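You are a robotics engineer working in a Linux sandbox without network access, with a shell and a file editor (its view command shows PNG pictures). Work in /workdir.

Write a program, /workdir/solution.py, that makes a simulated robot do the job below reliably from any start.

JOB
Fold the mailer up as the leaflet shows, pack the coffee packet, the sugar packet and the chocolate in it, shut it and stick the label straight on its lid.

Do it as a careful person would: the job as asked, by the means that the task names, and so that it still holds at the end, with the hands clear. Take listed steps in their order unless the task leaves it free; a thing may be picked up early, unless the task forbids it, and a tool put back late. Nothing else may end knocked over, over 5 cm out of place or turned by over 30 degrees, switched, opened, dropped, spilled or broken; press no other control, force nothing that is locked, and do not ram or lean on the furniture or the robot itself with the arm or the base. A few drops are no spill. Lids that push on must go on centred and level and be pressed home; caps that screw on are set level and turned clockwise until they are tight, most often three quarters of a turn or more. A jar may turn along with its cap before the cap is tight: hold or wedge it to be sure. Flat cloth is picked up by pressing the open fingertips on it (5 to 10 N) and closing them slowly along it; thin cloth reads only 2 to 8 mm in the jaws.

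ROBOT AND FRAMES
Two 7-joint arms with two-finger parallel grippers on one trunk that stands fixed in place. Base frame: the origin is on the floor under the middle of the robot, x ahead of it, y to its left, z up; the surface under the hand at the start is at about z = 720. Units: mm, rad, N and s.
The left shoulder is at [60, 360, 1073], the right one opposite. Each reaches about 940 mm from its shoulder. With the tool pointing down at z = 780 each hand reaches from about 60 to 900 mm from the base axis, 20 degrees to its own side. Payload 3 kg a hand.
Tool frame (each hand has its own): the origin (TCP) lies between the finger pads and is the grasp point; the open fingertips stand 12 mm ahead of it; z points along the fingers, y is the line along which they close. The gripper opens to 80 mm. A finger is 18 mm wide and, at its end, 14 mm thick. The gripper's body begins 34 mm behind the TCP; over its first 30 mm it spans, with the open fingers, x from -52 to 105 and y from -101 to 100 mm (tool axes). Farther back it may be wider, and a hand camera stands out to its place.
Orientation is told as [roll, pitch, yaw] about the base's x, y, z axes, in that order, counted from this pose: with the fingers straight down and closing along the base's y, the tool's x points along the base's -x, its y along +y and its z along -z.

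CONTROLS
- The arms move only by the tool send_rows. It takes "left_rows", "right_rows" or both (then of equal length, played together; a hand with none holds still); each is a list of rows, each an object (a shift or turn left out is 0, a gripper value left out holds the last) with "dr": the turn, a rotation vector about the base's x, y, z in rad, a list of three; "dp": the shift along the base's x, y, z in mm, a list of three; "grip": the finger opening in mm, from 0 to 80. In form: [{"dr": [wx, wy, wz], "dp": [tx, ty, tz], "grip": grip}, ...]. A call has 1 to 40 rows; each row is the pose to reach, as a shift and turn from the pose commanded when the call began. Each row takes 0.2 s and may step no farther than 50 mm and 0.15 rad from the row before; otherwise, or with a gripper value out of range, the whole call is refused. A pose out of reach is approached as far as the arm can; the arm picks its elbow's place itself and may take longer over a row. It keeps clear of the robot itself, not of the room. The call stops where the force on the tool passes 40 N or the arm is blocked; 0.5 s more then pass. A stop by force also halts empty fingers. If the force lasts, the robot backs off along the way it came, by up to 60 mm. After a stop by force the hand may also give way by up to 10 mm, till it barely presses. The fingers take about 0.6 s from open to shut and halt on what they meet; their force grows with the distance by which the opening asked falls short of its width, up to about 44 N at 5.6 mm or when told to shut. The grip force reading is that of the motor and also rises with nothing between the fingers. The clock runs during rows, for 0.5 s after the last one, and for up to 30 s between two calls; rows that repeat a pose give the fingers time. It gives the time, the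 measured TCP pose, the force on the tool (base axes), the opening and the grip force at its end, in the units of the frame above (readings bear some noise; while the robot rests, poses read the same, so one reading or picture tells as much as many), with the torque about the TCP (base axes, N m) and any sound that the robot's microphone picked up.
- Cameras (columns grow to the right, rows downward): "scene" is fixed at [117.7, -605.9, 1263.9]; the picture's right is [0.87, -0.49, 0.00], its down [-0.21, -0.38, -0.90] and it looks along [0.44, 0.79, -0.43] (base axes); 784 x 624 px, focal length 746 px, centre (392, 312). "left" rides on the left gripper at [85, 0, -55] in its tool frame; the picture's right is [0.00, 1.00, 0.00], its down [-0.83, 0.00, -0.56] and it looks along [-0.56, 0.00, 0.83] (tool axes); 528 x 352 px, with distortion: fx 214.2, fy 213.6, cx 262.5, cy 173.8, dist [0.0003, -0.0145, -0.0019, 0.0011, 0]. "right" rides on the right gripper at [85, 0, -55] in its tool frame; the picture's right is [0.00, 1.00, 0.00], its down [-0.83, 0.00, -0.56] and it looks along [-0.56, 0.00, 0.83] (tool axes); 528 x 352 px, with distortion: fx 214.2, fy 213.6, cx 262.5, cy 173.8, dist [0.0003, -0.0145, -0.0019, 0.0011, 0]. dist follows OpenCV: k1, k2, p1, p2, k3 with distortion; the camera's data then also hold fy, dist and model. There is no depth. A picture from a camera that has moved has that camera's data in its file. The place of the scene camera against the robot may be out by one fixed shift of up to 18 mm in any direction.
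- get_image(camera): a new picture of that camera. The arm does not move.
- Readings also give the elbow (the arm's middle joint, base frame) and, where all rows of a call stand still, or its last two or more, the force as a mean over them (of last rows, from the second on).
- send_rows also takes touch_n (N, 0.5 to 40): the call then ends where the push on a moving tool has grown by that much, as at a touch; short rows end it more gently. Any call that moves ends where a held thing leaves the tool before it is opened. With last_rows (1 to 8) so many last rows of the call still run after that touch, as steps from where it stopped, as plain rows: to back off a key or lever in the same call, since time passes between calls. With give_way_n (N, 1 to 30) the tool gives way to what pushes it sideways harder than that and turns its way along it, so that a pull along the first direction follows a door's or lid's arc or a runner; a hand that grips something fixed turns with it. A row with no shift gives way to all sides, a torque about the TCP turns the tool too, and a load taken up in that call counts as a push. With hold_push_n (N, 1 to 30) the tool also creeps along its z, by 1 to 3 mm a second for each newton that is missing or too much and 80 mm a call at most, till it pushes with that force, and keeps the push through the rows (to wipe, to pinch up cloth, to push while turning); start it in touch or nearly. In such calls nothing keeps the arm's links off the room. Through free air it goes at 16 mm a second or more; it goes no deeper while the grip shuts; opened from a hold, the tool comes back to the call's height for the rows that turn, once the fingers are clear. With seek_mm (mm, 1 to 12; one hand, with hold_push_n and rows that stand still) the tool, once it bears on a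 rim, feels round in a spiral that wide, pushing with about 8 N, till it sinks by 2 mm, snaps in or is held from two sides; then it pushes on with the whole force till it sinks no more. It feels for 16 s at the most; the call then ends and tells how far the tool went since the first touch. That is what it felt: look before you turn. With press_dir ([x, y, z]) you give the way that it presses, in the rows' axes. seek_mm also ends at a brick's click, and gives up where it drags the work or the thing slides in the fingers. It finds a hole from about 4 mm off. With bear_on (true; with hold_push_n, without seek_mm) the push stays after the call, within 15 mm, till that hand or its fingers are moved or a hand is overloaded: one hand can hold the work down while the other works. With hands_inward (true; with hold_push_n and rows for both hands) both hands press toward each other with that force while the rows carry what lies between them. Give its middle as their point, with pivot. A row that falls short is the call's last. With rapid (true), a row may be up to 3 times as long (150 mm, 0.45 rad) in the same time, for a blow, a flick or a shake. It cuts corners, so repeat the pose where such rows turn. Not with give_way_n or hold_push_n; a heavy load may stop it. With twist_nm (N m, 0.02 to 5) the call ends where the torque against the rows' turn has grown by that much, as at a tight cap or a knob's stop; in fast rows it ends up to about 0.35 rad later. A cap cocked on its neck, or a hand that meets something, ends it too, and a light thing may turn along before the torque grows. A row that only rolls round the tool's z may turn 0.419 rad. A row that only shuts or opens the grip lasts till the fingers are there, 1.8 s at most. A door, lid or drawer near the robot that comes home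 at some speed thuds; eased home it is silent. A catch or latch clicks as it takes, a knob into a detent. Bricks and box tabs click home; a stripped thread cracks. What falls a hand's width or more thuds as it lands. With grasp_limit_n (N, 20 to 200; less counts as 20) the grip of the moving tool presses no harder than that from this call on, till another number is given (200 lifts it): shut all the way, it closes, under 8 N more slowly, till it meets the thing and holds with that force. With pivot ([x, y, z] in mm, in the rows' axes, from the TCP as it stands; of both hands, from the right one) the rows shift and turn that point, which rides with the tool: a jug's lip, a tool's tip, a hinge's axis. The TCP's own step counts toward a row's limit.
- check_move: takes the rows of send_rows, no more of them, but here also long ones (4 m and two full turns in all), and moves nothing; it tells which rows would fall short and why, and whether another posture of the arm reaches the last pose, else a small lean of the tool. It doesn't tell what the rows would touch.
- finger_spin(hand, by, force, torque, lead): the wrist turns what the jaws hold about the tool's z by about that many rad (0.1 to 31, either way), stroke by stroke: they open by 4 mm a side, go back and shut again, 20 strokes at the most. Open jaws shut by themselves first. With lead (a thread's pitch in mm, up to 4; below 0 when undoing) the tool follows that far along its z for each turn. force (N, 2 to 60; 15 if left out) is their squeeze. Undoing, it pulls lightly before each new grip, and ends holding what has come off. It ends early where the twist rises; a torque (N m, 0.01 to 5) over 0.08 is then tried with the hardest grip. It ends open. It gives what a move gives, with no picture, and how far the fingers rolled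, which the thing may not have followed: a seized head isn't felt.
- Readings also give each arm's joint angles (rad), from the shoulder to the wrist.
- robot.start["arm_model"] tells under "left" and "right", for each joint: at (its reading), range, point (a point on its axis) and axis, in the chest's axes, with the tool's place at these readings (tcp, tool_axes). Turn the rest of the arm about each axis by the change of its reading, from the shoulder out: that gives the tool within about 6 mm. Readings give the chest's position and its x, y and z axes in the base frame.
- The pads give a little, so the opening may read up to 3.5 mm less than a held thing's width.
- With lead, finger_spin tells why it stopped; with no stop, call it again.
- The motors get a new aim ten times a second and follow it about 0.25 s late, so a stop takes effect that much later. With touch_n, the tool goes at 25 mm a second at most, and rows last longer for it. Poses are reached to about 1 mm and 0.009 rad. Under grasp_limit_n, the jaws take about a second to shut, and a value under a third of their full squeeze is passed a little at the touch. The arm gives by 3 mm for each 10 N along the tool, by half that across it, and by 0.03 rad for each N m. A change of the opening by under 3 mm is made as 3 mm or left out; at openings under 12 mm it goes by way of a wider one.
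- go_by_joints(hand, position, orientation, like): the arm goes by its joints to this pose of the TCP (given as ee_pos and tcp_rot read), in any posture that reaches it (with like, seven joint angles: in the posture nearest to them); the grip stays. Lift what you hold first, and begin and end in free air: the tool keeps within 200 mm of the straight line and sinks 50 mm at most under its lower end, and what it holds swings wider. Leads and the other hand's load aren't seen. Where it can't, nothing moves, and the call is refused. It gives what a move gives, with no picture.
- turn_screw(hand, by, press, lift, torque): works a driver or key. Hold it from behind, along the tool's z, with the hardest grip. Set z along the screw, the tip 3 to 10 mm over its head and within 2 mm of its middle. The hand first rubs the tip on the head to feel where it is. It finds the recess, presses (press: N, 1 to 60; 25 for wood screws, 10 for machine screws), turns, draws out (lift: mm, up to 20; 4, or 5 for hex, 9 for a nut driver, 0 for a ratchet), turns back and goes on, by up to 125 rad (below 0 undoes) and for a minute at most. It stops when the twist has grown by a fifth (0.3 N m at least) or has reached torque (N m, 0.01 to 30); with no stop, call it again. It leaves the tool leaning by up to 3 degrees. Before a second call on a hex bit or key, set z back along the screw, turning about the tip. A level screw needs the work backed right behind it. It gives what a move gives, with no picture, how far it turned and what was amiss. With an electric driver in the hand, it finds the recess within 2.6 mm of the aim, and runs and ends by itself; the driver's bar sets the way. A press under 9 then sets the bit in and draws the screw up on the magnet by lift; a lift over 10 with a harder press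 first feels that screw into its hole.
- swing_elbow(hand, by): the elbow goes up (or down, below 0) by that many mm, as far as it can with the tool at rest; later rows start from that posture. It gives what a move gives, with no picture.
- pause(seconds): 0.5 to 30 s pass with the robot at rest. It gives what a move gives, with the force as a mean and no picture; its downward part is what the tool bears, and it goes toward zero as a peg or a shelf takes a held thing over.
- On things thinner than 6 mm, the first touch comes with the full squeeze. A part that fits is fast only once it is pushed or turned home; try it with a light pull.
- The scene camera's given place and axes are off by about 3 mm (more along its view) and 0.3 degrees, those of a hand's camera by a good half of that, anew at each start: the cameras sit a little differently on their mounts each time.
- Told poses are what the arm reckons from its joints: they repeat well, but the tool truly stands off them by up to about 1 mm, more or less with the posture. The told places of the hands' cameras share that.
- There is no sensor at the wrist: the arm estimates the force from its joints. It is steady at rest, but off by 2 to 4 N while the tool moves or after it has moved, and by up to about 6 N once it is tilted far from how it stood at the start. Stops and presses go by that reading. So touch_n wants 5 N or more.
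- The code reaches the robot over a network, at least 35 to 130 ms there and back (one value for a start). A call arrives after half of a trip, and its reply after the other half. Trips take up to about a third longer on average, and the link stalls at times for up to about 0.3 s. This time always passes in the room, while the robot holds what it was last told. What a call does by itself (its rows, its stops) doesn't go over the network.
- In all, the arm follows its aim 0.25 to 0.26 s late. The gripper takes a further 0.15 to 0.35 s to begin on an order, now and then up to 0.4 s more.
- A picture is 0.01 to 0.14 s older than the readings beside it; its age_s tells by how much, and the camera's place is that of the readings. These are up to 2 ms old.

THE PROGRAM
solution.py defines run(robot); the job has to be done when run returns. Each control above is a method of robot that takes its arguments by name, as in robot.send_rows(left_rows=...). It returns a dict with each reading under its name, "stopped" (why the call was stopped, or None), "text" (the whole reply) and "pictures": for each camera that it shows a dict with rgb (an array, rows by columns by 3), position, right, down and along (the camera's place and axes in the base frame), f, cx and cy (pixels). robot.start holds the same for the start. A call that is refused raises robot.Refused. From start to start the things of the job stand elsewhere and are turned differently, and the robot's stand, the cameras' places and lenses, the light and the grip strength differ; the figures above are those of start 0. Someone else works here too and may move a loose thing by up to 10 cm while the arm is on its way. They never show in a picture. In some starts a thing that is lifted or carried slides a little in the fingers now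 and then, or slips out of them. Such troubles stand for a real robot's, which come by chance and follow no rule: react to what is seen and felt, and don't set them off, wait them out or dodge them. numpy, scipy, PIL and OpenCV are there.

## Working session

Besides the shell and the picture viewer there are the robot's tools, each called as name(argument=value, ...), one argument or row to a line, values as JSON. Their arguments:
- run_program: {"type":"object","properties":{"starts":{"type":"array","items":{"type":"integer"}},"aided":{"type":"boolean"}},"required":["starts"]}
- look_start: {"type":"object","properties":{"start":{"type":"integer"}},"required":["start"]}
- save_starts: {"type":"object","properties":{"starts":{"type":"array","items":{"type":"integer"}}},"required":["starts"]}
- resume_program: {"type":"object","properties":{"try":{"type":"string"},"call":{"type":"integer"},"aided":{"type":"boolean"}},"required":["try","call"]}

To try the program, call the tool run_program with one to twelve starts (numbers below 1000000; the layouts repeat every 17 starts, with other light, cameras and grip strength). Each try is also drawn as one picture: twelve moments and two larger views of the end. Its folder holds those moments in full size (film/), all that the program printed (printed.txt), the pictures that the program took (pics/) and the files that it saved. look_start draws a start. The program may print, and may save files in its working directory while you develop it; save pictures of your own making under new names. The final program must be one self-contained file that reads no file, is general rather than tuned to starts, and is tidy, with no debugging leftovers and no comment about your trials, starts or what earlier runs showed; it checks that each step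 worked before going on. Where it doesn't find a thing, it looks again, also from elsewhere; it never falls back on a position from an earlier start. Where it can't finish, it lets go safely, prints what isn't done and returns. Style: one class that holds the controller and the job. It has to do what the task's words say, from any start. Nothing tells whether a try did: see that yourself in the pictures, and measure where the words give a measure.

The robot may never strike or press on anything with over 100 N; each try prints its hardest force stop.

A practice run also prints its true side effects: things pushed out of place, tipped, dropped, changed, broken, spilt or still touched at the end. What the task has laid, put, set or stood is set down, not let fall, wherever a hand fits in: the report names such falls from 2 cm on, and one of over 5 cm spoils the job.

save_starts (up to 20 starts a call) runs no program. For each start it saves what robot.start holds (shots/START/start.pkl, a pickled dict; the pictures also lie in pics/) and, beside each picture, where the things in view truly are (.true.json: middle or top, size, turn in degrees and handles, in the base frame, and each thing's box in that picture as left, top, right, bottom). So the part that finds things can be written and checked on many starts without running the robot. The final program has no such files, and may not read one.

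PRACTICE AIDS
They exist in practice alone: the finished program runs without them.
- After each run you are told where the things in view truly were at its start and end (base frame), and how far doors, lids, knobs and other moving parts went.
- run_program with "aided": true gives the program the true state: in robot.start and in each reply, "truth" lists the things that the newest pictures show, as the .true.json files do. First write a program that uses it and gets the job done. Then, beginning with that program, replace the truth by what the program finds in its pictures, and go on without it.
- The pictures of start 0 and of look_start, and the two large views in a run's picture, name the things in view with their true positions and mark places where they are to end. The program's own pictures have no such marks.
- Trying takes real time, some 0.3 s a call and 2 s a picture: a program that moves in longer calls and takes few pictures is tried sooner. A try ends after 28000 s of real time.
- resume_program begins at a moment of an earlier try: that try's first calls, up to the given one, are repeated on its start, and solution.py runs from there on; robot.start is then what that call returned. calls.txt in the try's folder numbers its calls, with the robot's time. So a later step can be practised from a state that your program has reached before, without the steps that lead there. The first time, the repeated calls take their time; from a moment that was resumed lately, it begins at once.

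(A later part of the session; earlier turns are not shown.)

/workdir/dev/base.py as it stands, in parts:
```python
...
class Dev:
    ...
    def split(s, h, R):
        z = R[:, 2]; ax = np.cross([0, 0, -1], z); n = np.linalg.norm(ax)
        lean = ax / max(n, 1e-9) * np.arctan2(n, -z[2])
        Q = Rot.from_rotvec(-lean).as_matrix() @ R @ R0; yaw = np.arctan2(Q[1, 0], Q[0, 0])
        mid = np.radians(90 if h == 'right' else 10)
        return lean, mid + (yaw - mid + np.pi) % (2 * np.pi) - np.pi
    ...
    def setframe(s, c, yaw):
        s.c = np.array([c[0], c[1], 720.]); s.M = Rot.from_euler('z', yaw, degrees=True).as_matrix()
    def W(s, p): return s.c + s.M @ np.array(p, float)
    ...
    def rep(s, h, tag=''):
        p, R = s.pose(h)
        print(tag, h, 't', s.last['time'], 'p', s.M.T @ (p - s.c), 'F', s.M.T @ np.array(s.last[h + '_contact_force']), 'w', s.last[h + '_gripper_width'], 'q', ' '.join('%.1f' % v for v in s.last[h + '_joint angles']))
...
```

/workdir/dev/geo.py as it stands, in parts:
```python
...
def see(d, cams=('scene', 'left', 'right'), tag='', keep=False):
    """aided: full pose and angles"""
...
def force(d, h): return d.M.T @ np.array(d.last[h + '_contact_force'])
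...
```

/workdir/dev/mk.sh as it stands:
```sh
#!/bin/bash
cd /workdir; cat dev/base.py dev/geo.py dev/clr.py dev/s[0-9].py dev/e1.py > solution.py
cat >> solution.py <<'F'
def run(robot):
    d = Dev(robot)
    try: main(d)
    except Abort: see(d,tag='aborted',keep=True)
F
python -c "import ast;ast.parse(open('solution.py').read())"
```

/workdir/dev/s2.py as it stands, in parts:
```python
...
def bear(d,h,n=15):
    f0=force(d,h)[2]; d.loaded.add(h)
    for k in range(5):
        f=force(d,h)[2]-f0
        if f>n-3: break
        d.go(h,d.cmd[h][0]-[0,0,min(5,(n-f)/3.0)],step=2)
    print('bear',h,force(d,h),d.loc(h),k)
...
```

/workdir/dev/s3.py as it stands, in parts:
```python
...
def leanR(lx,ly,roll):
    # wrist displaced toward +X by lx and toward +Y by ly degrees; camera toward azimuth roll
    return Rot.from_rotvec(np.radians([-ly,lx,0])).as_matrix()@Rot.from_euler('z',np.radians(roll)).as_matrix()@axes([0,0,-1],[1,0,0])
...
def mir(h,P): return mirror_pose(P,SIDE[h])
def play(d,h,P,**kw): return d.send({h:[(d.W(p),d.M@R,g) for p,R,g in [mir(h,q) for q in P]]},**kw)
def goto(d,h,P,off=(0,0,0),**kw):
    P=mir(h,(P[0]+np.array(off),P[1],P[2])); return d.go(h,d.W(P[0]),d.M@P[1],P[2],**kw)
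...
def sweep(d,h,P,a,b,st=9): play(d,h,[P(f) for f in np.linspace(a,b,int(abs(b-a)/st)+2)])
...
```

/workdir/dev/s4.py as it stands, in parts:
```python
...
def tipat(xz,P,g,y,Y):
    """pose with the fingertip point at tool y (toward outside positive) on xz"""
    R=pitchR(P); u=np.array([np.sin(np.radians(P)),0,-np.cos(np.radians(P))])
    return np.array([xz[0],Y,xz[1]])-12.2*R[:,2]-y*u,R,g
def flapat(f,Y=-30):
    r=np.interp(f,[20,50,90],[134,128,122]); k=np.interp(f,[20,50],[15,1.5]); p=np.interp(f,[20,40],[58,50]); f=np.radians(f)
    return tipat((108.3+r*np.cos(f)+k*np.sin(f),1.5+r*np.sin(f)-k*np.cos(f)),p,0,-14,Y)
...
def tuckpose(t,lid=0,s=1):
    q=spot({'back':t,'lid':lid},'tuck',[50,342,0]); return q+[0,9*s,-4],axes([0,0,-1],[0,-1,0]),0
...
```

```bash
cd /workdir; cat runs/050_start7/printed.txt; cat runs/049_start7/printed.txt; ls runs/050_start7 runs/050_start7/film
```

```text
 t339 [445.  -29.6 719.9] [  0.3  -0.2 -88.9] front=89 back=92 fearR=86 bearR=88 outerR=44 fearL=85 bearL=78 wingL=7
 t340 [445.1 -29.5 719.9] [  0.4  -0.2 -88.8] front=89 back=92 fearR=86 bearR=88 outerR~44 fearL=85 bearL=78 wingL=7 topR=7 innerR=3
 t343 [445.  -30.  720.1] [  0.3  -0.2 -89. ] front=89 back=92 fearR=86 bearR=88 outerR=44 fearL=85 bearL=78 wingL=7 topR=7 innerR=3
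45 t345 [445.  -30.  720.1] [  0.3  -0.2 -89. ] front=89 back=92 fearR=86 bearR=88 outerR=44 fearL=85 bearL=78 wingL=7 topR=7 innerR=3
55 t346 [445.  -30.  719.9] [  0.3  -0.2 -89. ] front=89 back=92 fearR=86 bearR=88 outerR=51 fearL=85 bearL=78 wingL=7 topR=7 innerR=3
62 t347 [445.  -30.  720.1] [  0.3  -0.2 -89. ] front=89 back=92 fearR=87 bearR=89 outerR=58 fearL=85 bearL=78 wingL=7 topR=7 innerR=3
69 t348 [445.8 -29.6 720.3] [ -0.   -0.2 -88.7] front=89 back=92 fearR=88 bearR=89 outerR=65 fearL=85 bearL=78 wingL~7 topR=6
76 t349 [445.  -28.  719.9] [  0.3  -0.2 -89. ] front=89 back=79 fearR=88 bearR=85 wingR=3 outerR=72 fearL=85 bearL=78 wingL~7 topR=8 innerR=2
83 t350 [445.2 -28.5 719.9] [  0.3  -0.2 -88.7] front=89 back=79 fearR=89 bearR=87 wingR=3 outerR=78 fearL=85 bearL=78 wingL~7 topR=8 innerR=2
90 t351 [445.2 -28.5 720.1] [  0.3  -0.2 -88.7] front=89 back=79 fearR=89 bearR=88 wingR=3 outerR=85 fearL=85 bearL=78 wingL~7 topR=9 innerR=2
  at [485.3 -36.1] -91.4 z 721.0 tilt 0 {}
edge 340.5
  at [425.  -36.3] -90.0 z 722.0 tilt 0 {}
  at [433.7 -36. ] -89.7 z 722.0 tilt 0 {}
seesaw t36 [425.6 -36.  755.6] [ 21.3   0.  -90. ] front=-5
let go t42 [426.2 -36.7 749. ] [ 14.6   2.9 -89.2] fearR=3 wingL=2
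press [ 3.8 -0.1 19.9] [-0.6  0.3 17.2] 2
held t49 [423.  -37.6 719.5] [  0.    0.  -90.5] back=18 wingL=19 lid=9
100 t53 [423.  -37.6 719.5] [  0.    0.  -90.5] back=100 wingL=10 lid=7
rest t67 [423.  -37.6 719.5] [  0.    0.  -90.5] back=52 wingL=8
press [ 2.1 -3.2 15.9] [238.2   9.9  15.3] 1
held t76 [421.8 -38.7 720.2] [ -0.4  -0.1 -90.3] back=51 wingL=8
137 t80 [421.8 -39.  720.3] [  0.   -0.2 -90.2] back=136 bearR=-2 bearL=-2 wingL=9 lid=9
alone t82 [417.  -38.  719.5] [  0.    0.  -88.4] back=135 bearR=-2 bearL=-2 wingL=9 lid=6
CLR press f+/back:10 f-/back:10
147 t90 [412.  -37.2 719.5] [  0.    0.  -86.9] back=140 bearR=-6 bearL=-6 wingL=8 lid=2
[0.6 3.1 9.9]
152 t92 [411.  -37.  719.5] [  0.    0.  -86.7] back=145 bearR=-17 bearL=-17 wingL=8 lid=2
[ 2.9  5.8 16.5]
154 t93 [410.  -37.  719.5] [  0.    0.  -86.7] back=149 bearR=-27 bearL=-27 wingL=8 lid=2
[ 2.8  8.9 24.2]
held t110 [409.2 -37.  719.5] [  0.    0.  -86.8] back=153 bearR=-50 bearL=-46 wingL=8 lid=2
alone t114 [407.2 -36.9 719.8] [  0.4  -0.1 -86.1] back=134 bearR=-27 bearL=-25 wingL=8 lid=2
press [ 3.1 -4.2 17. ] [238.   10.8  15.2] 1
rest t128 [402.4 -36.1 720.1] [ -0.4  -0.2 -83.3] back=93 bearR=-27 bearL=-25 wingL=8 lid=2
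tipped t146 [476.6 -25.8 798.9] [-73.   -0.2 -83.1] back~93 bearR=-11 bearL=-10 wingL~8 lid~2
pinched t151 [474.6 -26.2 798.1] [-72.1  -0.3 -83.1] back=72 bearR=-10 bearL~-10 wingL~8 lid~2
down t155 [429.8 -31.5 728.5] [ -6.7   0.  -83. ] back=69 bearR=-8 bearL~-10 wingL~8 front=81
bear right [ 1.2 -4.2 15.3] [ 74.2 -68.4  44.1] 2
set t160 [440.9 -30.5 720.1] [  0.4   0.2 -90.4] back=70 bearR=-11 bearL~-10 wingL~8 front=90
stage1 t171 [441.  -30.4 719.9] [  0.3   0.2 -90.1] back=82 bearR=-11 bearL=102 wingL=7 front=90 lid=-2
rest t176 [441. -30. 720.] [  0.3   0.2 -90. ] back~82 bearR=-11 bearL=56 wingL=7 front=90 lid~-2
stage2 t183 [441.8 -30.6 719.5] [  0.    0.  -90.4] back=71 bearR~-11 bearL=133 wingL=7 front=90 lid=-2
front t208 [441.2 -30.5 720.3] [  0.    0.2 -90.4] back=72 bearR=-11 bearL=79 wingL~7 fearL=144 front=90 lid~-2
ears t226 [440.  -30.  720.2] [ -0.2   0.2 -90. ] back~72 bearR=-11 bearL=78 wingL=7 fearL=85 front=90 lid~-2
bear left [-4.2 -2.1 14.7] [-74.5 -67.9  55.4] 1
swapped t238 [442.  -29.8 719.9] [  0.3  -0.2 -89.5] back=72 bearR=-11 bearL=78 wingL=7 fearL=85 front=90
stage1 t249 [442.2 -29.8 719.7] [  0.3   0.  -89.2] back=90 bearR=104 bearL=78 wingL~7 fearL=85 front=90
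rest t252 [442.2 -29.8 719.9] [  0.3  -0.2 -89.2] back=88 bearR=57 bearL=78 wingL=7 fearL=85 front=90
stage2 t258 [443.8 -28.8 720.1] [  0.3  -0.2 -88.7] back=72 bearR=130 bearL=78 wingL~7 fearL=85 front=89 lid=-2
front t285 [443.2 -29.2 720.1] [  0.3  -0.2 -89.2] back=73 fearR=144 bearR=77 bearL=78 wingL~7 fearL=85 front=89 lid=-2
ears t302 [443.  -29.6 719.7] [  0.3   0.  -89.5] back=73 fearR=86 bearR=77 bearL=78 wingL~7 fearL=85 front=89 lid~-2
tilted t304 [453.3 -29.5 754.7] [-29.6  -0.  -89.5] back=73 fearR=86 bearR=77 bearL=78 wingL=7 fearL=85 front=90 lid~-2
bear left [-2.9 -0.6 17.4] [-74.6 -68.2  54.6] 2
under t312 [446.5 -28.8 720.1] [  0.3  -0.2 -88.1] back=73 fearR=86 bearR=77 outerR=10 topR=6 innerR=5 bearL=78 wingL=7 fearL=85 front=89
restored t339 [445.  -29.6 720.1] [  0.3  -0.2 -88.9] back=92 fearR=86 bearR=88 outerR=44 topR~6 innerR~5 bearL=78 wingL=7 fearL=85 front=89
up t346 [445.8 -28.2 720.1] [  0.3  -0.2 -88.7] back=79 fearR=89 bearR=88 outerR=83 topR=9 innerR=2 wingR=3 bearL=78 wingL~7 fearL=85 front=89
SHORT right hand out of reach, approached as far as the arm can: row 6 (row 6: the arm would meet the other arm; short by 4.0 mm and 0.14 rad)
roll t352 [445.7 -28.4 719.5] [  0.    0.  -88.7] back~79 fearR=90 bearR=98 outerR=90 topR=70 innerR=18 wingR=3 bearL=78 wingL~7 fearL=85 front=89
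    [ 0.6 -2.9  3.1] [-6.6 -1.3 11.7] 54.5
SHORT right hand out of reach, approached as far as the arm can: row 1 (row 1: the arm would meet the other arm; short by 3.0 mm and 0.105 rad)
roll t353 [445.7 -28.4 719.8] [  0.2  -0.2 -88.7] back~79 fearR=90 bearR=98 outerR=90 topR=70 innerR=18 wingR=3 bearL=78 wingL~7 fearL=85 front=89
    [ 0.2 -3.   3. ] [-5.6 -0.9 12. ] 54.5
SHORT right hand out of reach, approached as far as the arm can: row 1 (row 1: the arm would meet the other arm; short by 12.0 mm and 0.105 rad)
roll t354 [446.  -28.1 720.2] [ -0.2  -0.2 -88.5] back~79 fearR=96 bearR=97 outerR=90 topR=71 innerR=23 wingR=3 bearL=78 wingL~7 fearL=85 front=89
    [ 7.2 -0.4  0.3] [-8.  -0.8 11.5] 40.3
SHORT right hand out of reach, approached as far as the arm can: row 1 (row 1: the arm would meet the other arm; short by 12.0 mm and 0.105 rad)
shut t356 [447.  -22.4 720.5] [ -0.   -0.5 -87.9] back~79 fearR=96 bearR=92 outerR=90 topR=54 innerR=97 wingR=3 bearL=78 wingL~7 fearL=85 front=89
    [21.7  2.3  0.3] [-16.4  -1.6  13.6] 19.4
SHORT right hand out of reach, approached as far as the arm can: row 1 (row 1: the arm would meet the other arm; short by 11.0 mm and 0.105 rad)
open t357 [445.7 -27.6 720. ] [  0.3  -0.2 -88.7] back~79 fearR=90 bearR=89 outerR=89 topR=40 innerR=56 wingR=3 bearL=78 wingL~7 fearL=85 front=89
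SHORT right hand out of reach, approached as far as the arm can: row 1 (row 1: the arm would meet the other arm; short by 13.0 mm and 0.105 rad)
STOP stopped in row 4 (right hand): the force on the tool passed its limit at 48 N (the readings are from after the stop); the commanded pose is now the measured one
aborted t366 [447.  -29.6 719.5] [  0.    0.  -88.6] back=81 fearR=87 bearR=86 outerR=56 topR=41 innerR=71 wingR=3 bearL=78 wingL~7 fearL=85 front=88
runs/050_start7:
calls.txt
film
film.png
pics
printed.txt
solution.py

runs/050_start7/film:
00_0s.png
01_23s.png
02_47s.png
03_80s.png
04_110s.png
05_143s.png
06_178s.png
07_229s.png
08_293s.png
09_343s.png
10_348s.png
11_351s.png
```

View /workdir/runs/050_start7/film.png

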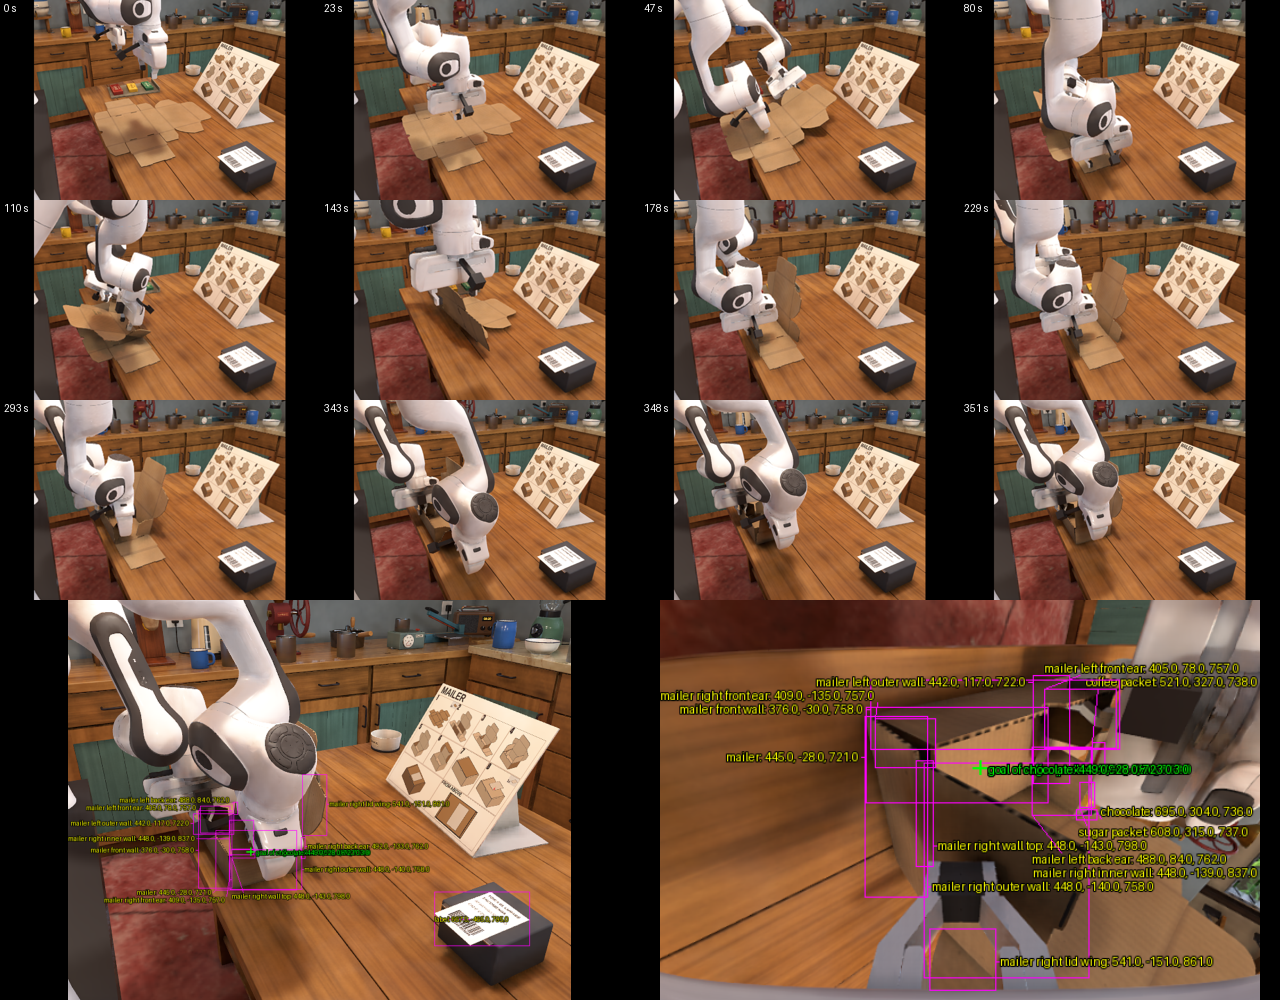

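```bash
cd /workdir; cat > dev/e1.py <<'E'
def chk(d,targets):
    a={}
    for h,(p,R,g) in targets.items():
        p0,r0=d.cmd[h]
        a[h+'_rows']=[{'dp':[float(v) for v in d.W(p)-p0],'dr':[float(v) for v in Rot.from_matrix(d.M@R@r0.T).as_rotvec()],'grip':float(g)}]
    return d.r.check_move(**a)
def main(d):
    see(d); d.loaded.add('left'); h='right'
    goto(d,h,tipat((160,200),80,0,0,-25))
    first=True
    for X,hh,le in ((75,54,10),(68,48,0),(75,54,0),(85,54,0),(85,58,10),(75,58,20),(85,60,20)):
        H=mir('left',(np.array([X,-69,hh+1.5]),leanR(le,0,0),0)); out=[]
        for Y in (-25,-5,8):
            for g,z in ((54,62),(42,36),(0,36)):
                r=chk(d,{'left':H,'right':tipat((110.5,z),90,g,g/2,Y)})
                if first: print(r); first=False
                t=r['text']; i=t.find('short by'); out.append('ok' if i<0 and 'other arm' not in t else t[i+9:i+28].replace(' mm and ','/').split(' ')[0])
            out.append('|')
        print(X,hh,le,' '.join(out))
E
bash dev/mk.sh
```

```text
(no output)
```

resume_program(
  try="049_start7",
  call=238,
  aided=true,
)

```text
start 7: the program ran to its end; ended at 344 s after 67 calls; force stops 0; side effects: parcel front is still touched; picture: runs/051_start7/film.png
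truly, at the start (base frame, mm): mailer middle [485.0, -36.0, 721.0], turned -91.0 degrees; coffee packet middle [521.0, 327.0, 738.0], turned -94.0 degrees; mailer inside top [489.0, -36.0, 723.0], turned -91.0 degrees; sugar packet middle [608.0, 315.0, 737.0], turned -99.0 degrees; chocolate middle [695.0, 304.0, 736.0], turned -95.0 degrees; label middle [667.0, -465.0, 795.0], turned -89.0 degrees; order board middle [615.0, 315.0, 735.0], turned -97.0 degrees; mailer right outer wall middle [482.0, -181.0, 721.0], turned to 0.0 degrees (shut 90.0, open 0.0); mailer left inner wall middle [490.0, 188.0, 721.0], turned to 0.0 degrees (shut 90.0, open 0.0); mailer right wall top middle [481.0, -221.0, 721.0], turned to 0.0 degrees (shut 90.0, open 0.0); mailer right back ear middle [587.0, -175.0, 721.0], turned to 0.0 degrees (shut 90.0, open 0.0); mailer left wall top middle [490.0, 149.0, 721.0], turned to 0.0 degrees (shut 90.0, open 0.0); mailer right inner wall middle [480.0, -260.0, 721.0], turned to 0.0 degrees (shut 90.0, open 0.0); mailer right front ear middle [378.0, -170.0, 721.0], turned to -0.0 degrees (shut 90.0, open 0.0); mailer back wall middle [591.0, -38.0, 721.0], turned to -0.0 degrees (shut 90.0, open 0.0); mailer left outer wall middle [489.0, 109.0, 721.0], turned to 0.0 degrees (shut 90.0, open 0.0)
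truly, at the end (base frame, mm): mailer middle [445.0, -30.0, 721.0], turned -89.0 degrees; mailer inside top [449.0, -30.0, 723.0], turned -89.0 degrees; chocolate middle [695.0, 304.0, 736.0], turned -95.0 degrees; label middle [667.0, -465.0, 795.0], turned -89.0 degrees; mailer left front ear middle [405.0, 77.0, 757.0], turned to 85.0 degrees (shut 90.0, open 0.0); mailer front wall middle [376.0, -31.0, 758.0], turned to 89.0 degrees (shut 90.0, open 0.0); mailer left outer wall middle [443.0, 115.0, 722.0], turned to 0.2 degrees (shut 90.0, open 0.0); mailer left back ear middle [481.0, 82.0, 756.0], turned to 78.4 degrees (shut 90.0, open 0.0); mailer right lid wing middle [511.0, -153.0, 863.0], turned to 0.0 degrees (shut 90.0, open 0.0); mailer right inner wall middle [449.0, -216.0, 806.0], turned to 2.9 degrees (shut 90.0, open 0.0); mailer back wall middle [513.0, -29.0, 758.0], turned to 91.5 degrees (shut 90.0, open 0.0); mailer right wall top middle [448.0, -193.0, 775.0], turned to 7.0 degrees (shut 90.0, open 0.0); mailer left lid wing middle [503.0, 96.0, 863.0], turned to 7.3 degrees (shut 90.0, open 0.0); mailer left inner wall middle [441.0, 194.0, 722.0], turned to -0.0 degrees (shut 90.0, open 0.0); mailer lid middle [509.0, -29.0, 862.0], turned to 1.2 degrees (shut 90.0, open 0.0); mailer right front ear middle [409.0, -138.0, 757.0], turned to 85.8 degrees (shut 90.0, open 0.0)
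truly, parts that move: mailer right outer wall turns from 90 (shut) to 0 (open) degrees: 0 at the start, 0 to 43.7 on the way, 43.7 at the end; mailer left inner wall turns from 90 (shut) to 0 (open) degrees: 0 at the start, 0 to 0 on the way, -0 at the end; mailer right wall top turns from 90 (shut) to 0 (open) degrees: 0 at the start, 0 to 7 on the way, 7 at the end; mailer right back ear turns from 90 (shut) to 0 (open) degrees: 0 at the start, 0 to 88.3 on the way, 88.3 at the end; mailer left wall top turns from 90 (shut) to 0 (open) degrees: 0 at the start, 0 to 0.1 on the way, 0.1 at the end; mailer right inner wall turns from 90 (shut) to 0 (open) degrees: 0 at the start, 0 to 2.9 on the way, 2.9 at the end; mailer right front ear turns from 90 (shut) to 0 (open) degrees: -0 at the start, -0 to 85.8 on the way, 85.8 at the end; mailer back wall turns from 90 (shut) to 0 (open) degrees: -0 at the start, -0 to 91.5 on the way, 91.5 at the end
'centre': [376.0, -31.0, 758.0], 'moves': 'turns', 'axis': [-0.02, 1.0, 0.0], 'pivot': [376.0, -31.0, 721.0], 'now': 89.0, 'shut_open': [90.0, 0.0]}, {'name': 'mailer left outer wall', 'centre': [443.0, 115.0, 722.0], 'moves': 'turns', 'axis': [1.0, 0.02, 0.0], 'pivot': [443.0, 79.0, 721.0], 'now': 0.2, 'shut_open': [90.0, 0.0]}, {'name': 'mailer left back ear', 'centre': [481.0, 82.0, 756.0], 'handles': [[455.0, 87.0, 751.0]], 'moves': 'turns', 'axis': [-0.03, 0.0, 1.0], 'pivot': [511.0, 76.0, 759.0], 'now': 78.4, 'shut_open': [90.0, 0.0]}, {'name': 'mailer right lid wing', 'centre': [511.0, -153.0, 863.0], 'handles': [[511.0, -182.0, 877.0]], 'moves': 'turns', 'axis': [0.05, 0.0, -1.0], 'pivot': [511.0, -126.0, 860.0], 'now': 0.0, 'shut_open': [90.0, 0.0]}, {'name': 'mailer right inner wall', 'centre': [449.0, -216.0, 806.0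], 'handles': [[449.0, -233.0, 829.0]], 'moves': 'turns', 'axis': [-1.0, -0.02, 0.0], 'pivot': [448.0, -195.0, 777.0], 'now': 2.9, 'shut_open': [90.0, 0.0]}, {'name': 'mailer back wall', 'centre': [513.0, -28.0, 758.0], 'moves': 'turns', 'axis': [0.02, -1.0, 0.0], 'pivot': [514.0, -28.0, 722.0], 'now': 91.5, 'shut_open': [90.0, 0.0]}, {'name': 'mailer right wall top', 'centre': [448.0, -193.0, 775.0], 'moves': 'turns', 'axis': [-1.0, -0.02, 0.0], 'pivot': [448.0, -191.0, 772.0], 'now': 7.0, 'shut_open': [90.0, 0.0]}, {'name': 'mailer left lid wing', 'centre': [503.0, 96.0, 863.0], 'handles': [[498.0, 124.0, 877.0]], 'moves': 'turns', 'axis': [-0.05, 0.0, 1.0], 'pivot': [507.0, 68.0, 860.0], 'now': 7.3, 'shut_open': [90.0, 0.0]}, {'name': 'mailer left inner wall', 'centre': [441.0, 194.0, 722.0], 'handles': [[441.0, 223.0, 722.0]], 'moves': 'turns', 'axis': [1.0, 0.02, 0.0], 'pivot': [442.0, 158.0, 722.0], 'now': -0.0, 'shut_open': [90.0, 0.0]}, {'name': 'mailer lid', 'centre': [509.0, -29.0, 862.0], 'moves': 'turns', 'axis': [0.02, -1.0, 0.0], 'pivot': [512.0, -28.0, 794.0], 'now': 1.2, 'shut_open': [90.0, 0.0]}, {'name': 'mailer right front ear', 'centre': [409.0, -138.0, 757.0], 'handles': [[435.0, -139.0, 754.0]], 'moves': 'turns', 'axis': [-0.02, 0.0, 1.0], 'pivot': [378.0, -136.0, 759.0], 'now': 85.8, 'shut_open': [90.0, 0.0]}], 'pictures': {}}
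75 54 10 ok ok ok | ok ok ok | ok ok ok |
68 48 0 ok ok ok | ok ok ok | ok ok ok |
75 54 0 ok ok ok | ok ok ok | ok ok ok |
85 54 0 ok ok ok | ok ok ok | ok ok ok |
85 58 10 ok ok ok | ok ok ok | ok ok ok |
75 58 20 ok ok ok | ok ok ok | ok ok ok |
85 60 20 ok ok ok | ok ok ok | ok ok ok |
```

```bash
cd /workdir; grep -o "'text': .\{0,700\}" runs/051_start7/printed.txt | head -2; sed -n 1,200p dev/kin.py
```

```text
'text': 'every row is in reach', 'every row is in reach': '', 'truth': [{'name': 'mailer', 'centre': [445.0, -30.0, 722.0], 'size': [216.0, 138.0, 3.0], 'yaw': -89.0, 'tilt': 0, 'foot_top_z': [720.0, 723.0]}, {'name': 'mailer inside', 'top': [449.0, -30.0, 723.0], 'size': [172.0, 111.0], 'yaw': -89.0}, {'name': 'chocolate', 'centre': [695.0, 304.0, 736.0], 'size': [100.0, 45.0, 17.0], 'yaw': -95.0, 'tilt': 0, 'foot_top_z': [728.0, 745.0]}, {'name': 'label', 'centre': [667.0, -465.0, 795.0], 'size': [76.0, 114.0, 0.0], 'yaw': -89.0, 'tilt': 0, 'foot_top_z': [794.0, 796.0]}, {'name': 'mailer left front ear', 'centre': [405.0, 77.0, 757.0], 'handles': [[431.0, 80.0, 754.0]], 'moves': 'turns', 'axis': [
import numpy as np, pickle
from scipy.spatial.transform import Rotation as Rot
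AM=pickle.load(open('/workdir/shots/0/start.pkl','rb'))['arm_model']
CH=np.array([0,0,1073.])
R0=np.diag([-1.,1,-1])
def unit(v): v=np.asarray(v,float); return v/np.linalg.norm(v)
def rpy(r): return Rot.from_euler('xyz',r).as_matrix()@R0
def axes(z,x):
    z=unit(z);x=np.asarray(x,float);x=unit(x-z*(x@z));return np.c_[x,np.cross(z,x),z]
def rod(a,t):
    K=np.array([[0,-a[2],a[1]],[a[2],0,-a[0]],[-a[1],a[0],0]]);return np.eye(3)+np.sin(t)*K+(1-np.cos(t))*K@K
class Arm:
    def __init__(s,h):
        m=AM[h];s.h=h;s.at=np.array(m['at']);s.rng=np.array(m['range']);s.P=np.array(m['point'])+CH;s.A=np.array([unit(a) for a in m['axis']])
        s.tcp=np.array(m['tcp'])+CH;s.R=Rot.from_matrix(np.array(m['tool_axes']).T).as_matrix()
    def fk(s,q):
        R=np.eye(3);t=np.zeros(3);P=[];A=[]
        for i in range(7):
            p=R@s.P[i]+t;a=R@s.A[i];P.append(p);A.append(a)
            Q=rod(a,q[i]-s.at[i]);R=Q@R;t=Q@(t-p)+p
        return R@s.tcp+t,R@s.R,np.array(P),np.array(A)
    def jac(s,q):
        p,R,P,A=s.fk(q);return p,R,np.r_[np.cross(A,p-P).T/300,A.T]
    def ik(s,p,R,q,qref=None,it=60):
        q=np.array(q,float)
        for k in range(it):
            pp,RR,J=s.jac(q);e=np.r_[(p-pp)/300,Rot.from_matrix(R@RR.T).as_rotvec()]
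            Ji=J.T@np.linalg.inv(J@J.T+1e-4*np.eye(6));dq=Ji@e
            if qref is not None: dq+=(np.eye(7)-np.linalg.pinv(J)@J)@(0.3*(qref-q))
            n=np.abs(dq).max()
            q=np.clip(q+dq*min(1,0.3/max(n,1e-9)),s.rng[:,0],s.rng[:,1])
            if n<1e-4:break
        pp,RR,_,_=s.fk(q)
        return q,np.linalg.norm(p-pp),np.linalg.norm(Rot.from_matrix(R@RR.T).as_rotvec())
ARM={h:Arm(h) for h in ('left','right')}
```

```bash
cd /workdir; cat > dev/e1.py <<'E'
def main(d):
    d.setframe([445,-30],-90); U=np.array([0,0,100.]); h='right'
    import builtins; pr=builtins.print
    goto(d,h,tipat((260,200),80,0,0,-25),U)
    for X,hh,le in ((75,54,10),(68,48,0),(75,54,0),(85,58,0),(85,58,10),(75,58,20)):
        goto(d,'left',(np.array([X,-69,hh+1.5]),leanR(le,0,0),0),U); out=[]
        for Y in (-25,5):
            goto(d,h,tipat((160,62),90,54,27,Y),U)
            builtins.print=lambda *a,**k:None
            for x in range(140,40,-6):
                goto(d,h,tipat((x,62),90,54,27,Y),U)
                if 'out of reach' in d.last['text']: break
            builtins.print=pr
            out.append((Y,x)); 
            if X==75 and le==10: d.rep(h); d.rep('left'); print(d.last['left_elbow'],d.last['right_elbow'])
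            goto(d,h,tipat((180,62),90,54,27,Y),U)
        print(X,hh,le,out)
E
bash dev/mk.sh
```

```text
(no output)
```

run_program(
  starts=[7],
  aided=true,
)

```text
start 7: the program ran to its end; ended at 20 s after 23 calls; force stops 1, the hardest at 46 N; side effects: none; picture: runs/052_start7/film.png
truly, at the start (base frame, mm): mailer middle [485.0, -36.0, 721.0], turned -91.0 degrees; coffee packet middle [521.0, 327.0, 738.0], turned -94.0 degrees; mailer inside top [489.0, -36.0, 723.0], turned -91.0 degrees; sugar packet middle [608.0, 315.0, 737.0], turned -99.0 degrees; chocolate middle [695.0, 304.0, 736.0], turned -95.0 degrees; label middle [667.0, -465.0, 795.0], turned -89.0 degrees; order board middle [615.0, 315.0, 735.0], turned -97.0 degrees; mailer right outer wall middle [482.0, -181.0, 721.0], turned to 0.0 degrees (shut 90.0, open 0.0); mailer left inner wall middle [490.0, 188.0, 721.0], turned to 0.0 degrees (shut 90.0, open 0.0); mailer right wall top middle [481.0, -221.0, 721.0], turned to 0.0 degrees (shut 90.0, open 0.0); mailer right back ear middle [587.0, -175.0, 721.0], turned to 0.0 degrees (shut 90.0, open 0.0); mailer left wall top middle [490.0, 149.0, 721.0], turned to 0.0 degrees (shut 90.0, open 0.0); mailer right inner wall middle [480.0, -260.0, 721.0], turned to 0.0 degrees (shut 90.0, open 0.0); mailer right front ear middle [378.0, -170.0, 721.0], turned to -0.0 degrees (shut 90.0, open 0.0); mailer back wall middle [591.0, -38.0, 721.0], turned to -0.0 degrees (shut 90.0, open 0.0); mailer left outer wall middle [489.0, 109.0, 721.0], turned to 0.0 degrees (shut 90.0, open 0.0)
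truly, at the end (base frame, mm): mailer middle [485.0, -36.0, 721.0], turned -91.0 degrees; coffee packet middle [521.0, 327.0, 738.0], turned -94.0 degrees; mailer inside top [489.0, -36.0, 723.0], turned -91.0 degrees; sugar packet middle [608.0, 315.0, 737.0], turned -99.0 degrees; chocolate middle [695.0, 304.0, 736.0], turned -95.0 degrees; label middle [667.0, -465.0, 795.0], turned -89.0 degrees; mailer left front ear middle [384.0, 103.0, 721.0], turned to -0.0 degrees (shut 90.0, open 0.0); mailer front wall middle [380.0, -34.0, 721.0], turned to 0.0 degrees (shut 90.0, open 0.0); mailer left outer wall middle [489.0, 109.0, 721.0], turned to 0.0 degrees (shut 90.0, open 0.0); mailer left wall top middle [490.0, 149.0, 721.0], turned to 0.0 degrees (shut 90.0, open 0.0); mailer right front ear middle [378.0, -170.0, 721.0], turned to -0.0 degrees (shut 90.0, open 0.0); mailer right outer wall middle [482.0, -181.0, 721.0], turned to 0.0 degrees (shut 90.0, open 0.0); mailer left inner wall middle [490.0, 188.0, 721.0], turned to 0.0 degrees (shut 90.0, open 0.0); mailer back wall middle [591.0, -38.0, 721.0], turned to -0.0 degrees (shut 90.0, open 0.0); mailer right wall top middle [481.0, -221.0, 721.0], turned to 0.0 degrees (shut 90.0, open 0.0); mailer left back ear middle [593.0, 98.0, 721.0], turned to 0.0 degrees (shut 90.0, open 0.0)
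truly, parts that move: mailer right outer wall turns from 90 (shut) to 0 (open) degrees: 0 at the start, 0 to 0 on the way, 0 at the end; mailer left inner wall turns from 90 (shut) to 0 (open) degrees: 0 at the start, 0 to 0 on the way, 0 at the end; mailer right wall top turns from 90 (shut) to 0 (open) degrees: 0 at the start, 0 to 0 on the way, 0 at the end; mailer right back ear turns from 90 (shut) to 0 (open) degrees: 0 at the start, 0 to 0 on the way, 0 at the end; mailer left wall top turns from 90 (shut) to 0 (open) degrees: 0 at the start, 0 to 0 on the way, 0 at the end; mailer right inner wall turns from 90 (shut) to 0 (open) degrees: 0 at the start, 0 to 0 on the way, 0 at the end; mailer right front ear turns from 90 (shut) to 0 (open) degrees: -0 at the start, -0 to -0 on the way, -0 at the end; mailer back wall turns from 90 (shut) to 0 (open) degrees: -0 at the start, -0 to -0 on the way, -0 at the end
```

```bash
cd /workdir; cat runs/052_start7/printed.txt; tail -12 runs/052_start7/calls.txt | cut -c1-250
```

```text
12 12.6 s send_rows
13 13.4 s send_rows
14 14.2 s send_rows
15 14.9 s send_rows
16 15.7 s send_rows
17 16.4 s send_rows
18 17.2 s send_rows
19 17.9 s send_rows
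20 19.7 s send_rows
21 19.7 s get_image
22 19.8 s get_image
23 19.9 s get_image
```

View /workdir/runs/052_start7/film.png

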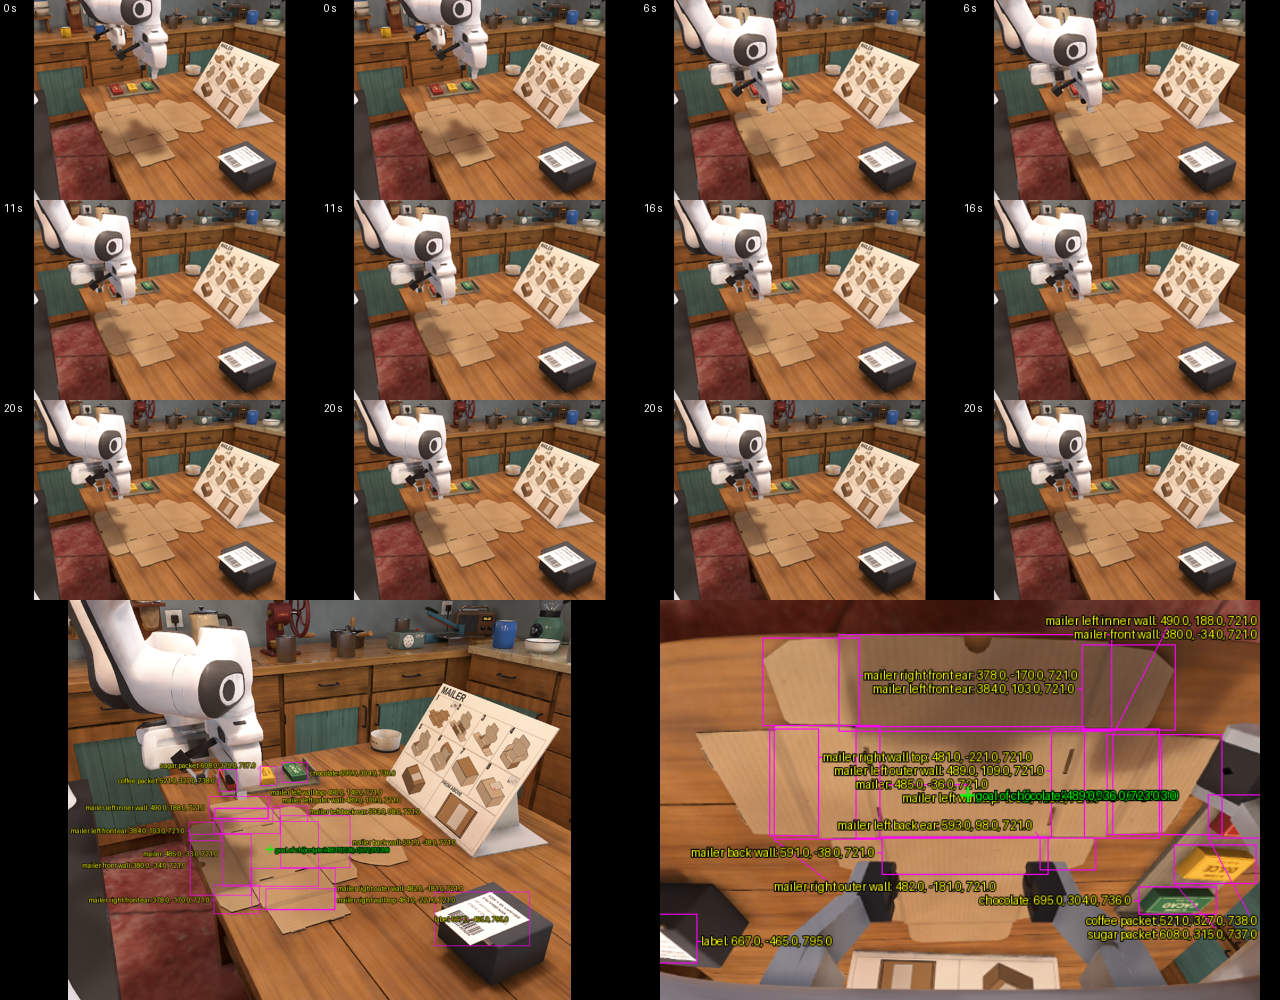

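```bash
cd /workdir; sed -n 215,245p runs/049_start7/calls.txt | tr '\n' ';'; cat > dev/e1.py <<'E'
def elb(d,tag=''):
    print('  elb',tag,*[(np.array(d.last[h+'_elbow']).round(), ' '.join('%.2f'%v for v in d.last[h+'_joint angles'])) for h in ('left','right')])
def main(d):
    see(d); d.loaded.add('left'); h='right'; elb(d)
    P=lambda t: tuckpose(t,0,-1)
    goto(d,h,P(96),(200,-20,40)); goto(d,h,P(96),(0,-10,40)); goto(d,h,P(96)); sweep(d,h,P,96,86,2); see(d,keep=True); goto(d,h,P(92));goto(d,h,P(92),(0,0,40)); goto(d,h,P(92),(220,-40,40)); see(d,tag='set')
    goto(d,h,flapat(35),(70,0,150)); goto(d,h,flapat(35),(60,0,20)); goto(d,h,flapat(35)); sweep(d,h,flapat,35,88,6); see(d,tag='up',keep=True); elb(d)
    Y=-25
    def at(psi,g):
        s=np.radians(psi); return tipat((105-42*np.sin(s)+4*np.cos(s),76+42*np.cos(s)+3*np.sin(s)),50,g,-g/2,Y)
    goto(d,h,tipat((118,115),50,0,0,Y))
    play(d,h,[at(f,np.interp(f,[10,55],[0,54])) for f in np.linspace(0,60,13)]); see(d,keep=True); elb(d)
    for P in np.linspace(52,90,8):
        play(d,h,[tipat((110.5,62),P,54,27,Y)])
        if 'out of reach' in d.last['text']: break
    elb(d,P); see(d,keep=True)
E
bash dev/mk.sh
```

```text
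215 304.1 s send_rows;216 304.1 s get_image;217 304.2 s get_image;218 304.3 s get_image;219 305.8 s send_rows;220 307.0 s send_rows;221 308.1 s send_rows;222 310.3 s send_rows;223 311.4 s send_rows;224 312.4 s send_rows;225 312.4 s get_image;226 312.5 s get_image;227 312.6 s get_image;228 316.1 s send_rows;229 319.6 s send_rows;230 322.6 s send_rows;231 324.3 s send_rows;232 326.2 s send_rows;233 328.5 s send_rows;234 329.6 s send_rows;235 331.2 s send_rows;236 335.0 s send_rows;237 336.1 s send_rows;238 338.6 s send_rows;239 338.6 s get_image;240 338.7 s get_image;241 338.7 s get_image;242 341.2 s send_rows;243 342.3 s send_rows;244 343.3 s send_rows;245 345.8 s send_rows;
```

resume_program(
  try="049_start7",
  call=238,
  aided=true,
)

```text
start 7: the program ran to its end; ended at 366 s after 37 calls; force stops 0; side effects: parcel front is still touched; parcel right inner is still touched; picture: runs/053_start7/film.png
truly, at the start (base frame, mm): mailer middle [485.0, -36.0, 721.0], turned -91.0 degrees; coffee packet middle [521.0, 327.0, 738.0], turned -94.0 degrees; mailer inside top [489.0, -36.0, 723.0], turned -91.0 degrees; sugar packet middle [608.0, 315.0, 737.0], turned -99.0 degrees; chocolate middle [695.0, 304.0, 736.0], turned -95.0 degrees; label middle [667.0, -465.0, 795.0], turned -89.0 degrees; order board middle [615.0, 315.0, 735.0], turned -97.0 degrees; mailer right outer wall middle [482.0, -181.0, 721.0], turned to 0.0 degrees (shut 90.0, open 0.0); mailer left inner wall middle [490.0, 188.0, 721.0], turned to 0.0 degrees (shut 90.0, open 0.0); mailer right wall top middle [481.0, -221.0, 721.0], turned to 0.0 degrees (shut 90.0, open 0.0); mailer right back ear middle [587.0, -175.0, 721.0], turned to 0.0 degrees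 (shut 90.0, open 0.0); mailer left wall top middle [490.0, 149.0, 721.0], turned to 0.0 degrees (shut 90.0, open 0.0); mailer right inner wall middle [480.0, -260.0, 721.0], turned to 0.0 degrees (shut 90.0, open 0.0); mailer right front ear middle [378.0, -170.0, 721.0], turned to -0.0 degrees (shut 90.0, open 0.0); mailer back wall middle [591.0, -38.0, 721.0], turned to -0.0 degrees (shut 90.0, open 0.0); mailer left outer wall middle [489.0, 109.0, 721.0], turned to 0.0 degrees (shut 90.0, open 0.0)
truly, at the end (base frame, mm): mailer middle [445.0, -30.0, 721.0], turned -89.0 degrees; coffee packet middle [521.0, 327.0, 738.0], turned -94.0 degrees; sugar packet middle [608.0, 315.0, 737.0], turned -99.0 degrees; chocolate middle [695.0, 304.0, 736.0], turned -95.0 degrees; label middle [667.0, -465.0, 795.0], turned -89.0 degrees; mailer right wall top middle [447.0, -135.0, 795.0], turned to 75.2 degrees (shut 90.0, open 0.0); mailer right inner wall middle [446.0, -95.0, 795.0], turned to 16.0 degrees (shut 90.0, open 0.0); mailer left front ear middle [405.0, 77.0, 757.0], turned to 85.0 degrees (shut 90.0, open 0.0); mailer right front ear middle [409.0, -136.0, 757.0], turned to 89.9 degrees (shut 90.0, open 0.0); mailer right outer wall middle [447.0, -138.0, 758.0], turned to 90.3 degrees (shut 90.0, open 0.0); mailer front wall middle [376.0, -31.0, 758.0], turned to 89.0 degrees (shut 90.0, open 0.0); mailer right back ear middle [488.0, -134.0, 760.0], turned to 89.9 degrees (shut 90.0, open 0.0); mailer left outer wall middle [443.0, 115.0, 722.0], turned to 0.2 degrees (shut 90.0, open 0.0); mailer left back ear middle [485.0, 82.0, 760.0], turned to 78.4 degrees (shut 90.0, open 0.0); mailer right lid wing middle [530.0, -153.0, 862.0], turned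 to 0.0 degrees (shut 90.0, open 0.0); mailer back wall middle [518.0, -29.0, 758.0], turned to 84.0 degrees (shut 90.0, open 0.0)
truly, parts that move: mailer right outer wall turns from 90 (shut) to 0 (open) degrees: 0 at the start, 0 to 90.3 on the way, 90.3 at the end; mailer left inner wall turns from 90 (shut) to 0 (open) degrees: 0 at the start, 0 to 0 on the way, -0 at the end; mailer right wall top turns from 90 (shut) to 0 (open) degrees: 0 at the start, 0 to 75.2 on the way, 75.2 at the end; mailer right back ear turns from 90 (shut) to 0 (open) degrees: 0 at the start, 0 to 90.2 on the way, 89.9 at the end; mailer left wall top turns from 90 (shut) to 0 (open) degrees: 0 at the start, 0 to 0.1 on the way, 0.1 at the end; mailer right inner wall turns from 90 (shut) to 0 (open) degrees: 0 at the start, 0 to 16.8 on the way, 16 at the end; mailer right front ear turns from 90 (shut) to 0 (open) degrees: -0 at the start, -0 to 90 on the way, 89.9 at the end; mailer back wall turns from 90 (shut) to 0 (open) degrees: -0 at the start, -0 to 91.5 on the way, 84 at the end
 t339 [445.  -29.6 720.1] [  0.3  -0.2 -88.9] front=89 back=92 fearR=86 bearR=88 outerR=44 fearL=85 bearL=78 wingL=7
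  elb  (array([ 151.,  180., 1330.]), '1.22 0.42 -0.29 2.50 1.18 0.23 -1.75') (array([  96., -345., 1397.]), '-0.08 -0.14 0.21 2.35 0.04 0.93 0.07')
 t346 [445.  -30.1 720.1] [  0.4  -0.2 -89. ] front=89 back=85 fearR=86 bearR=81 outerR~44 fearL=85 bearL=78 wingL=7
set t350 [445.  -30.  719.9] [  0.3  -0.2 -89. ] front=89 back=85 fearR=86 bearR=81 outerR=44 fearL=85 bearL=78 wingL=7 innerR=3
up t356 [445.  -30.  719.9] [  0.3  -0.2 -89. ] front=89 back=83 fearR=89 bearR=88 outerR=83 fearL=85 bearL=78 wingL~7 innerR=4 topR=9
  elb  (array([ 151.,  180., 1330.]), '1.22 0.42 -0.29 2.50 1.17 0.23 -1.75') (array([ 168., -320., 1379.]), '0.30 0.11 0.07 2.67 1.45 0.64 -0.98')
 t360 [445.  -30.  719.7] [  0.3   0.  -89. ] front=89 back=83 fearR=90 bearR=90 outerR=90 fearL=85 bearL=78 wingL~7 innerR=15 topR=44
  elb  (array([ 151.,  180., 1330.]), '1.22 0.42 -0.29 2.50 1.17 0.23 -1.74') (array([ 206., -299., 1359.]), '0.33 0.25 0.12 2.58 1.59 0.60 -1.07')
SHORT right hand out of reach, approached as far as the arm can: row 1 (row 1: the arm would meet the other arm; short by 3.0 mm and 0.105 rad)
  elb 79.14285714285714 (array([ 152.,  180., 1330.]), '1.22 0.42 -0.29 2.50 1.18 0.23 -1.75') (array([ 165., -221., 1350.]), '1.14 0.32 -0.47 2.55 1.27 0.38 -0.52')
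 t366 [445.  -30.  719.7] [  0.3   0.  -89. ] front=89 back=84 fearR=90 bearR=90 outerR=90 fearL=85 bearL=78 wingL~7 innerR=16 topR=75
```

```bash
cd /workdir; cat > dev/e1.py <<'E'
def elb(d,tag=''):
    print('  elb',tag,*[(np.array(d.last[h+'_elbow']).round(), ' '.join('%.2f'%v for v in d.last[h+'_joint angles'])) for h in ('left','right')])
def swing(d,h,by=100):
    try: d.last=d.r.swing_elbow(hand=h,by=by); print('   swing',d.last['text'].split('\n')[0][:150])
    except d.r.Refused as e: print('   refused',str(e)[:150])
def main(d):
    see(d); d.loaded.add('left'); h='right'; o='left'; swing(d,'left'); elb(d); see(d); bear(d,'left')
    P=tuckpose
    play(d,h,[P(f) for f in list(np.linspace(58,92,9))+[92]*3+[90,84,78,72]]); goto(d,h,P(72),(0,0,50)); goto(d,h,P(72),(220,-80,50)); see(d,tag='restored')
    goto(d,h,flapat(35),(70,0,150)); goto(d,h,flapat(35),(60,0,20)); goto(d,h,flapat(35)); sweep(d,h,flapat,35,88,6); see(d,tag='up',keep=True)
    Y=-25
    def at(psi,g):
        s=np.radians(psi); return tipat((105-42*np.sin(s)+4*np.cos(s),76+42*np.cos(s)+3*np.sin(s)),50,g,-g/2,Y)
    goto(d,h,tipat((118,115),50,0,0,Y))
    play(d,h,[at(f,np.interp(f,[10,55],[0,54])) for f in np.linspace(0,60,13)]); see(d,keep=True); elb(d)
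    play(d,h,[tipat((110.5,62),P,54,27,Y) for P in np.linspace(52,72,5)]); elb(d); swing(d,h); elb(d)
    play(d,h,[tipat((110.5,62),P,54,27,Y) for P in np.linspace(72,90,5)]); elb(d); see(d,keep=True)
    for S in ([(110.5,z,90,g) for z,g in zip(np.linspace(62,36,8),np.linspace(54,42,8))],[(110.5,36,90,g) for g in np.repeat(np.arange(38,17,-4),2)]):
        play(d,h,[tipat((x,z),P,g,g/2,Y) for x,z,P,g in S]); see(d,tag='roll',keep=True); print('   ',force(d,h),force(d,o),d.last[h+'_gripper_width'])
    P=tipat((104.9,36),90,0,0,Y); play(d,h,[P]*5); see(d,tag='shut',keep=True); print('   ',force(d,h),force(d,o),d.last[h+'_gripper_width'])
    P=(*P[:2],50); play(d,h,[P]*4); see(d,tag='open',keep=True)
E
bash dev/mk.sh
```

```text
(no output)
```

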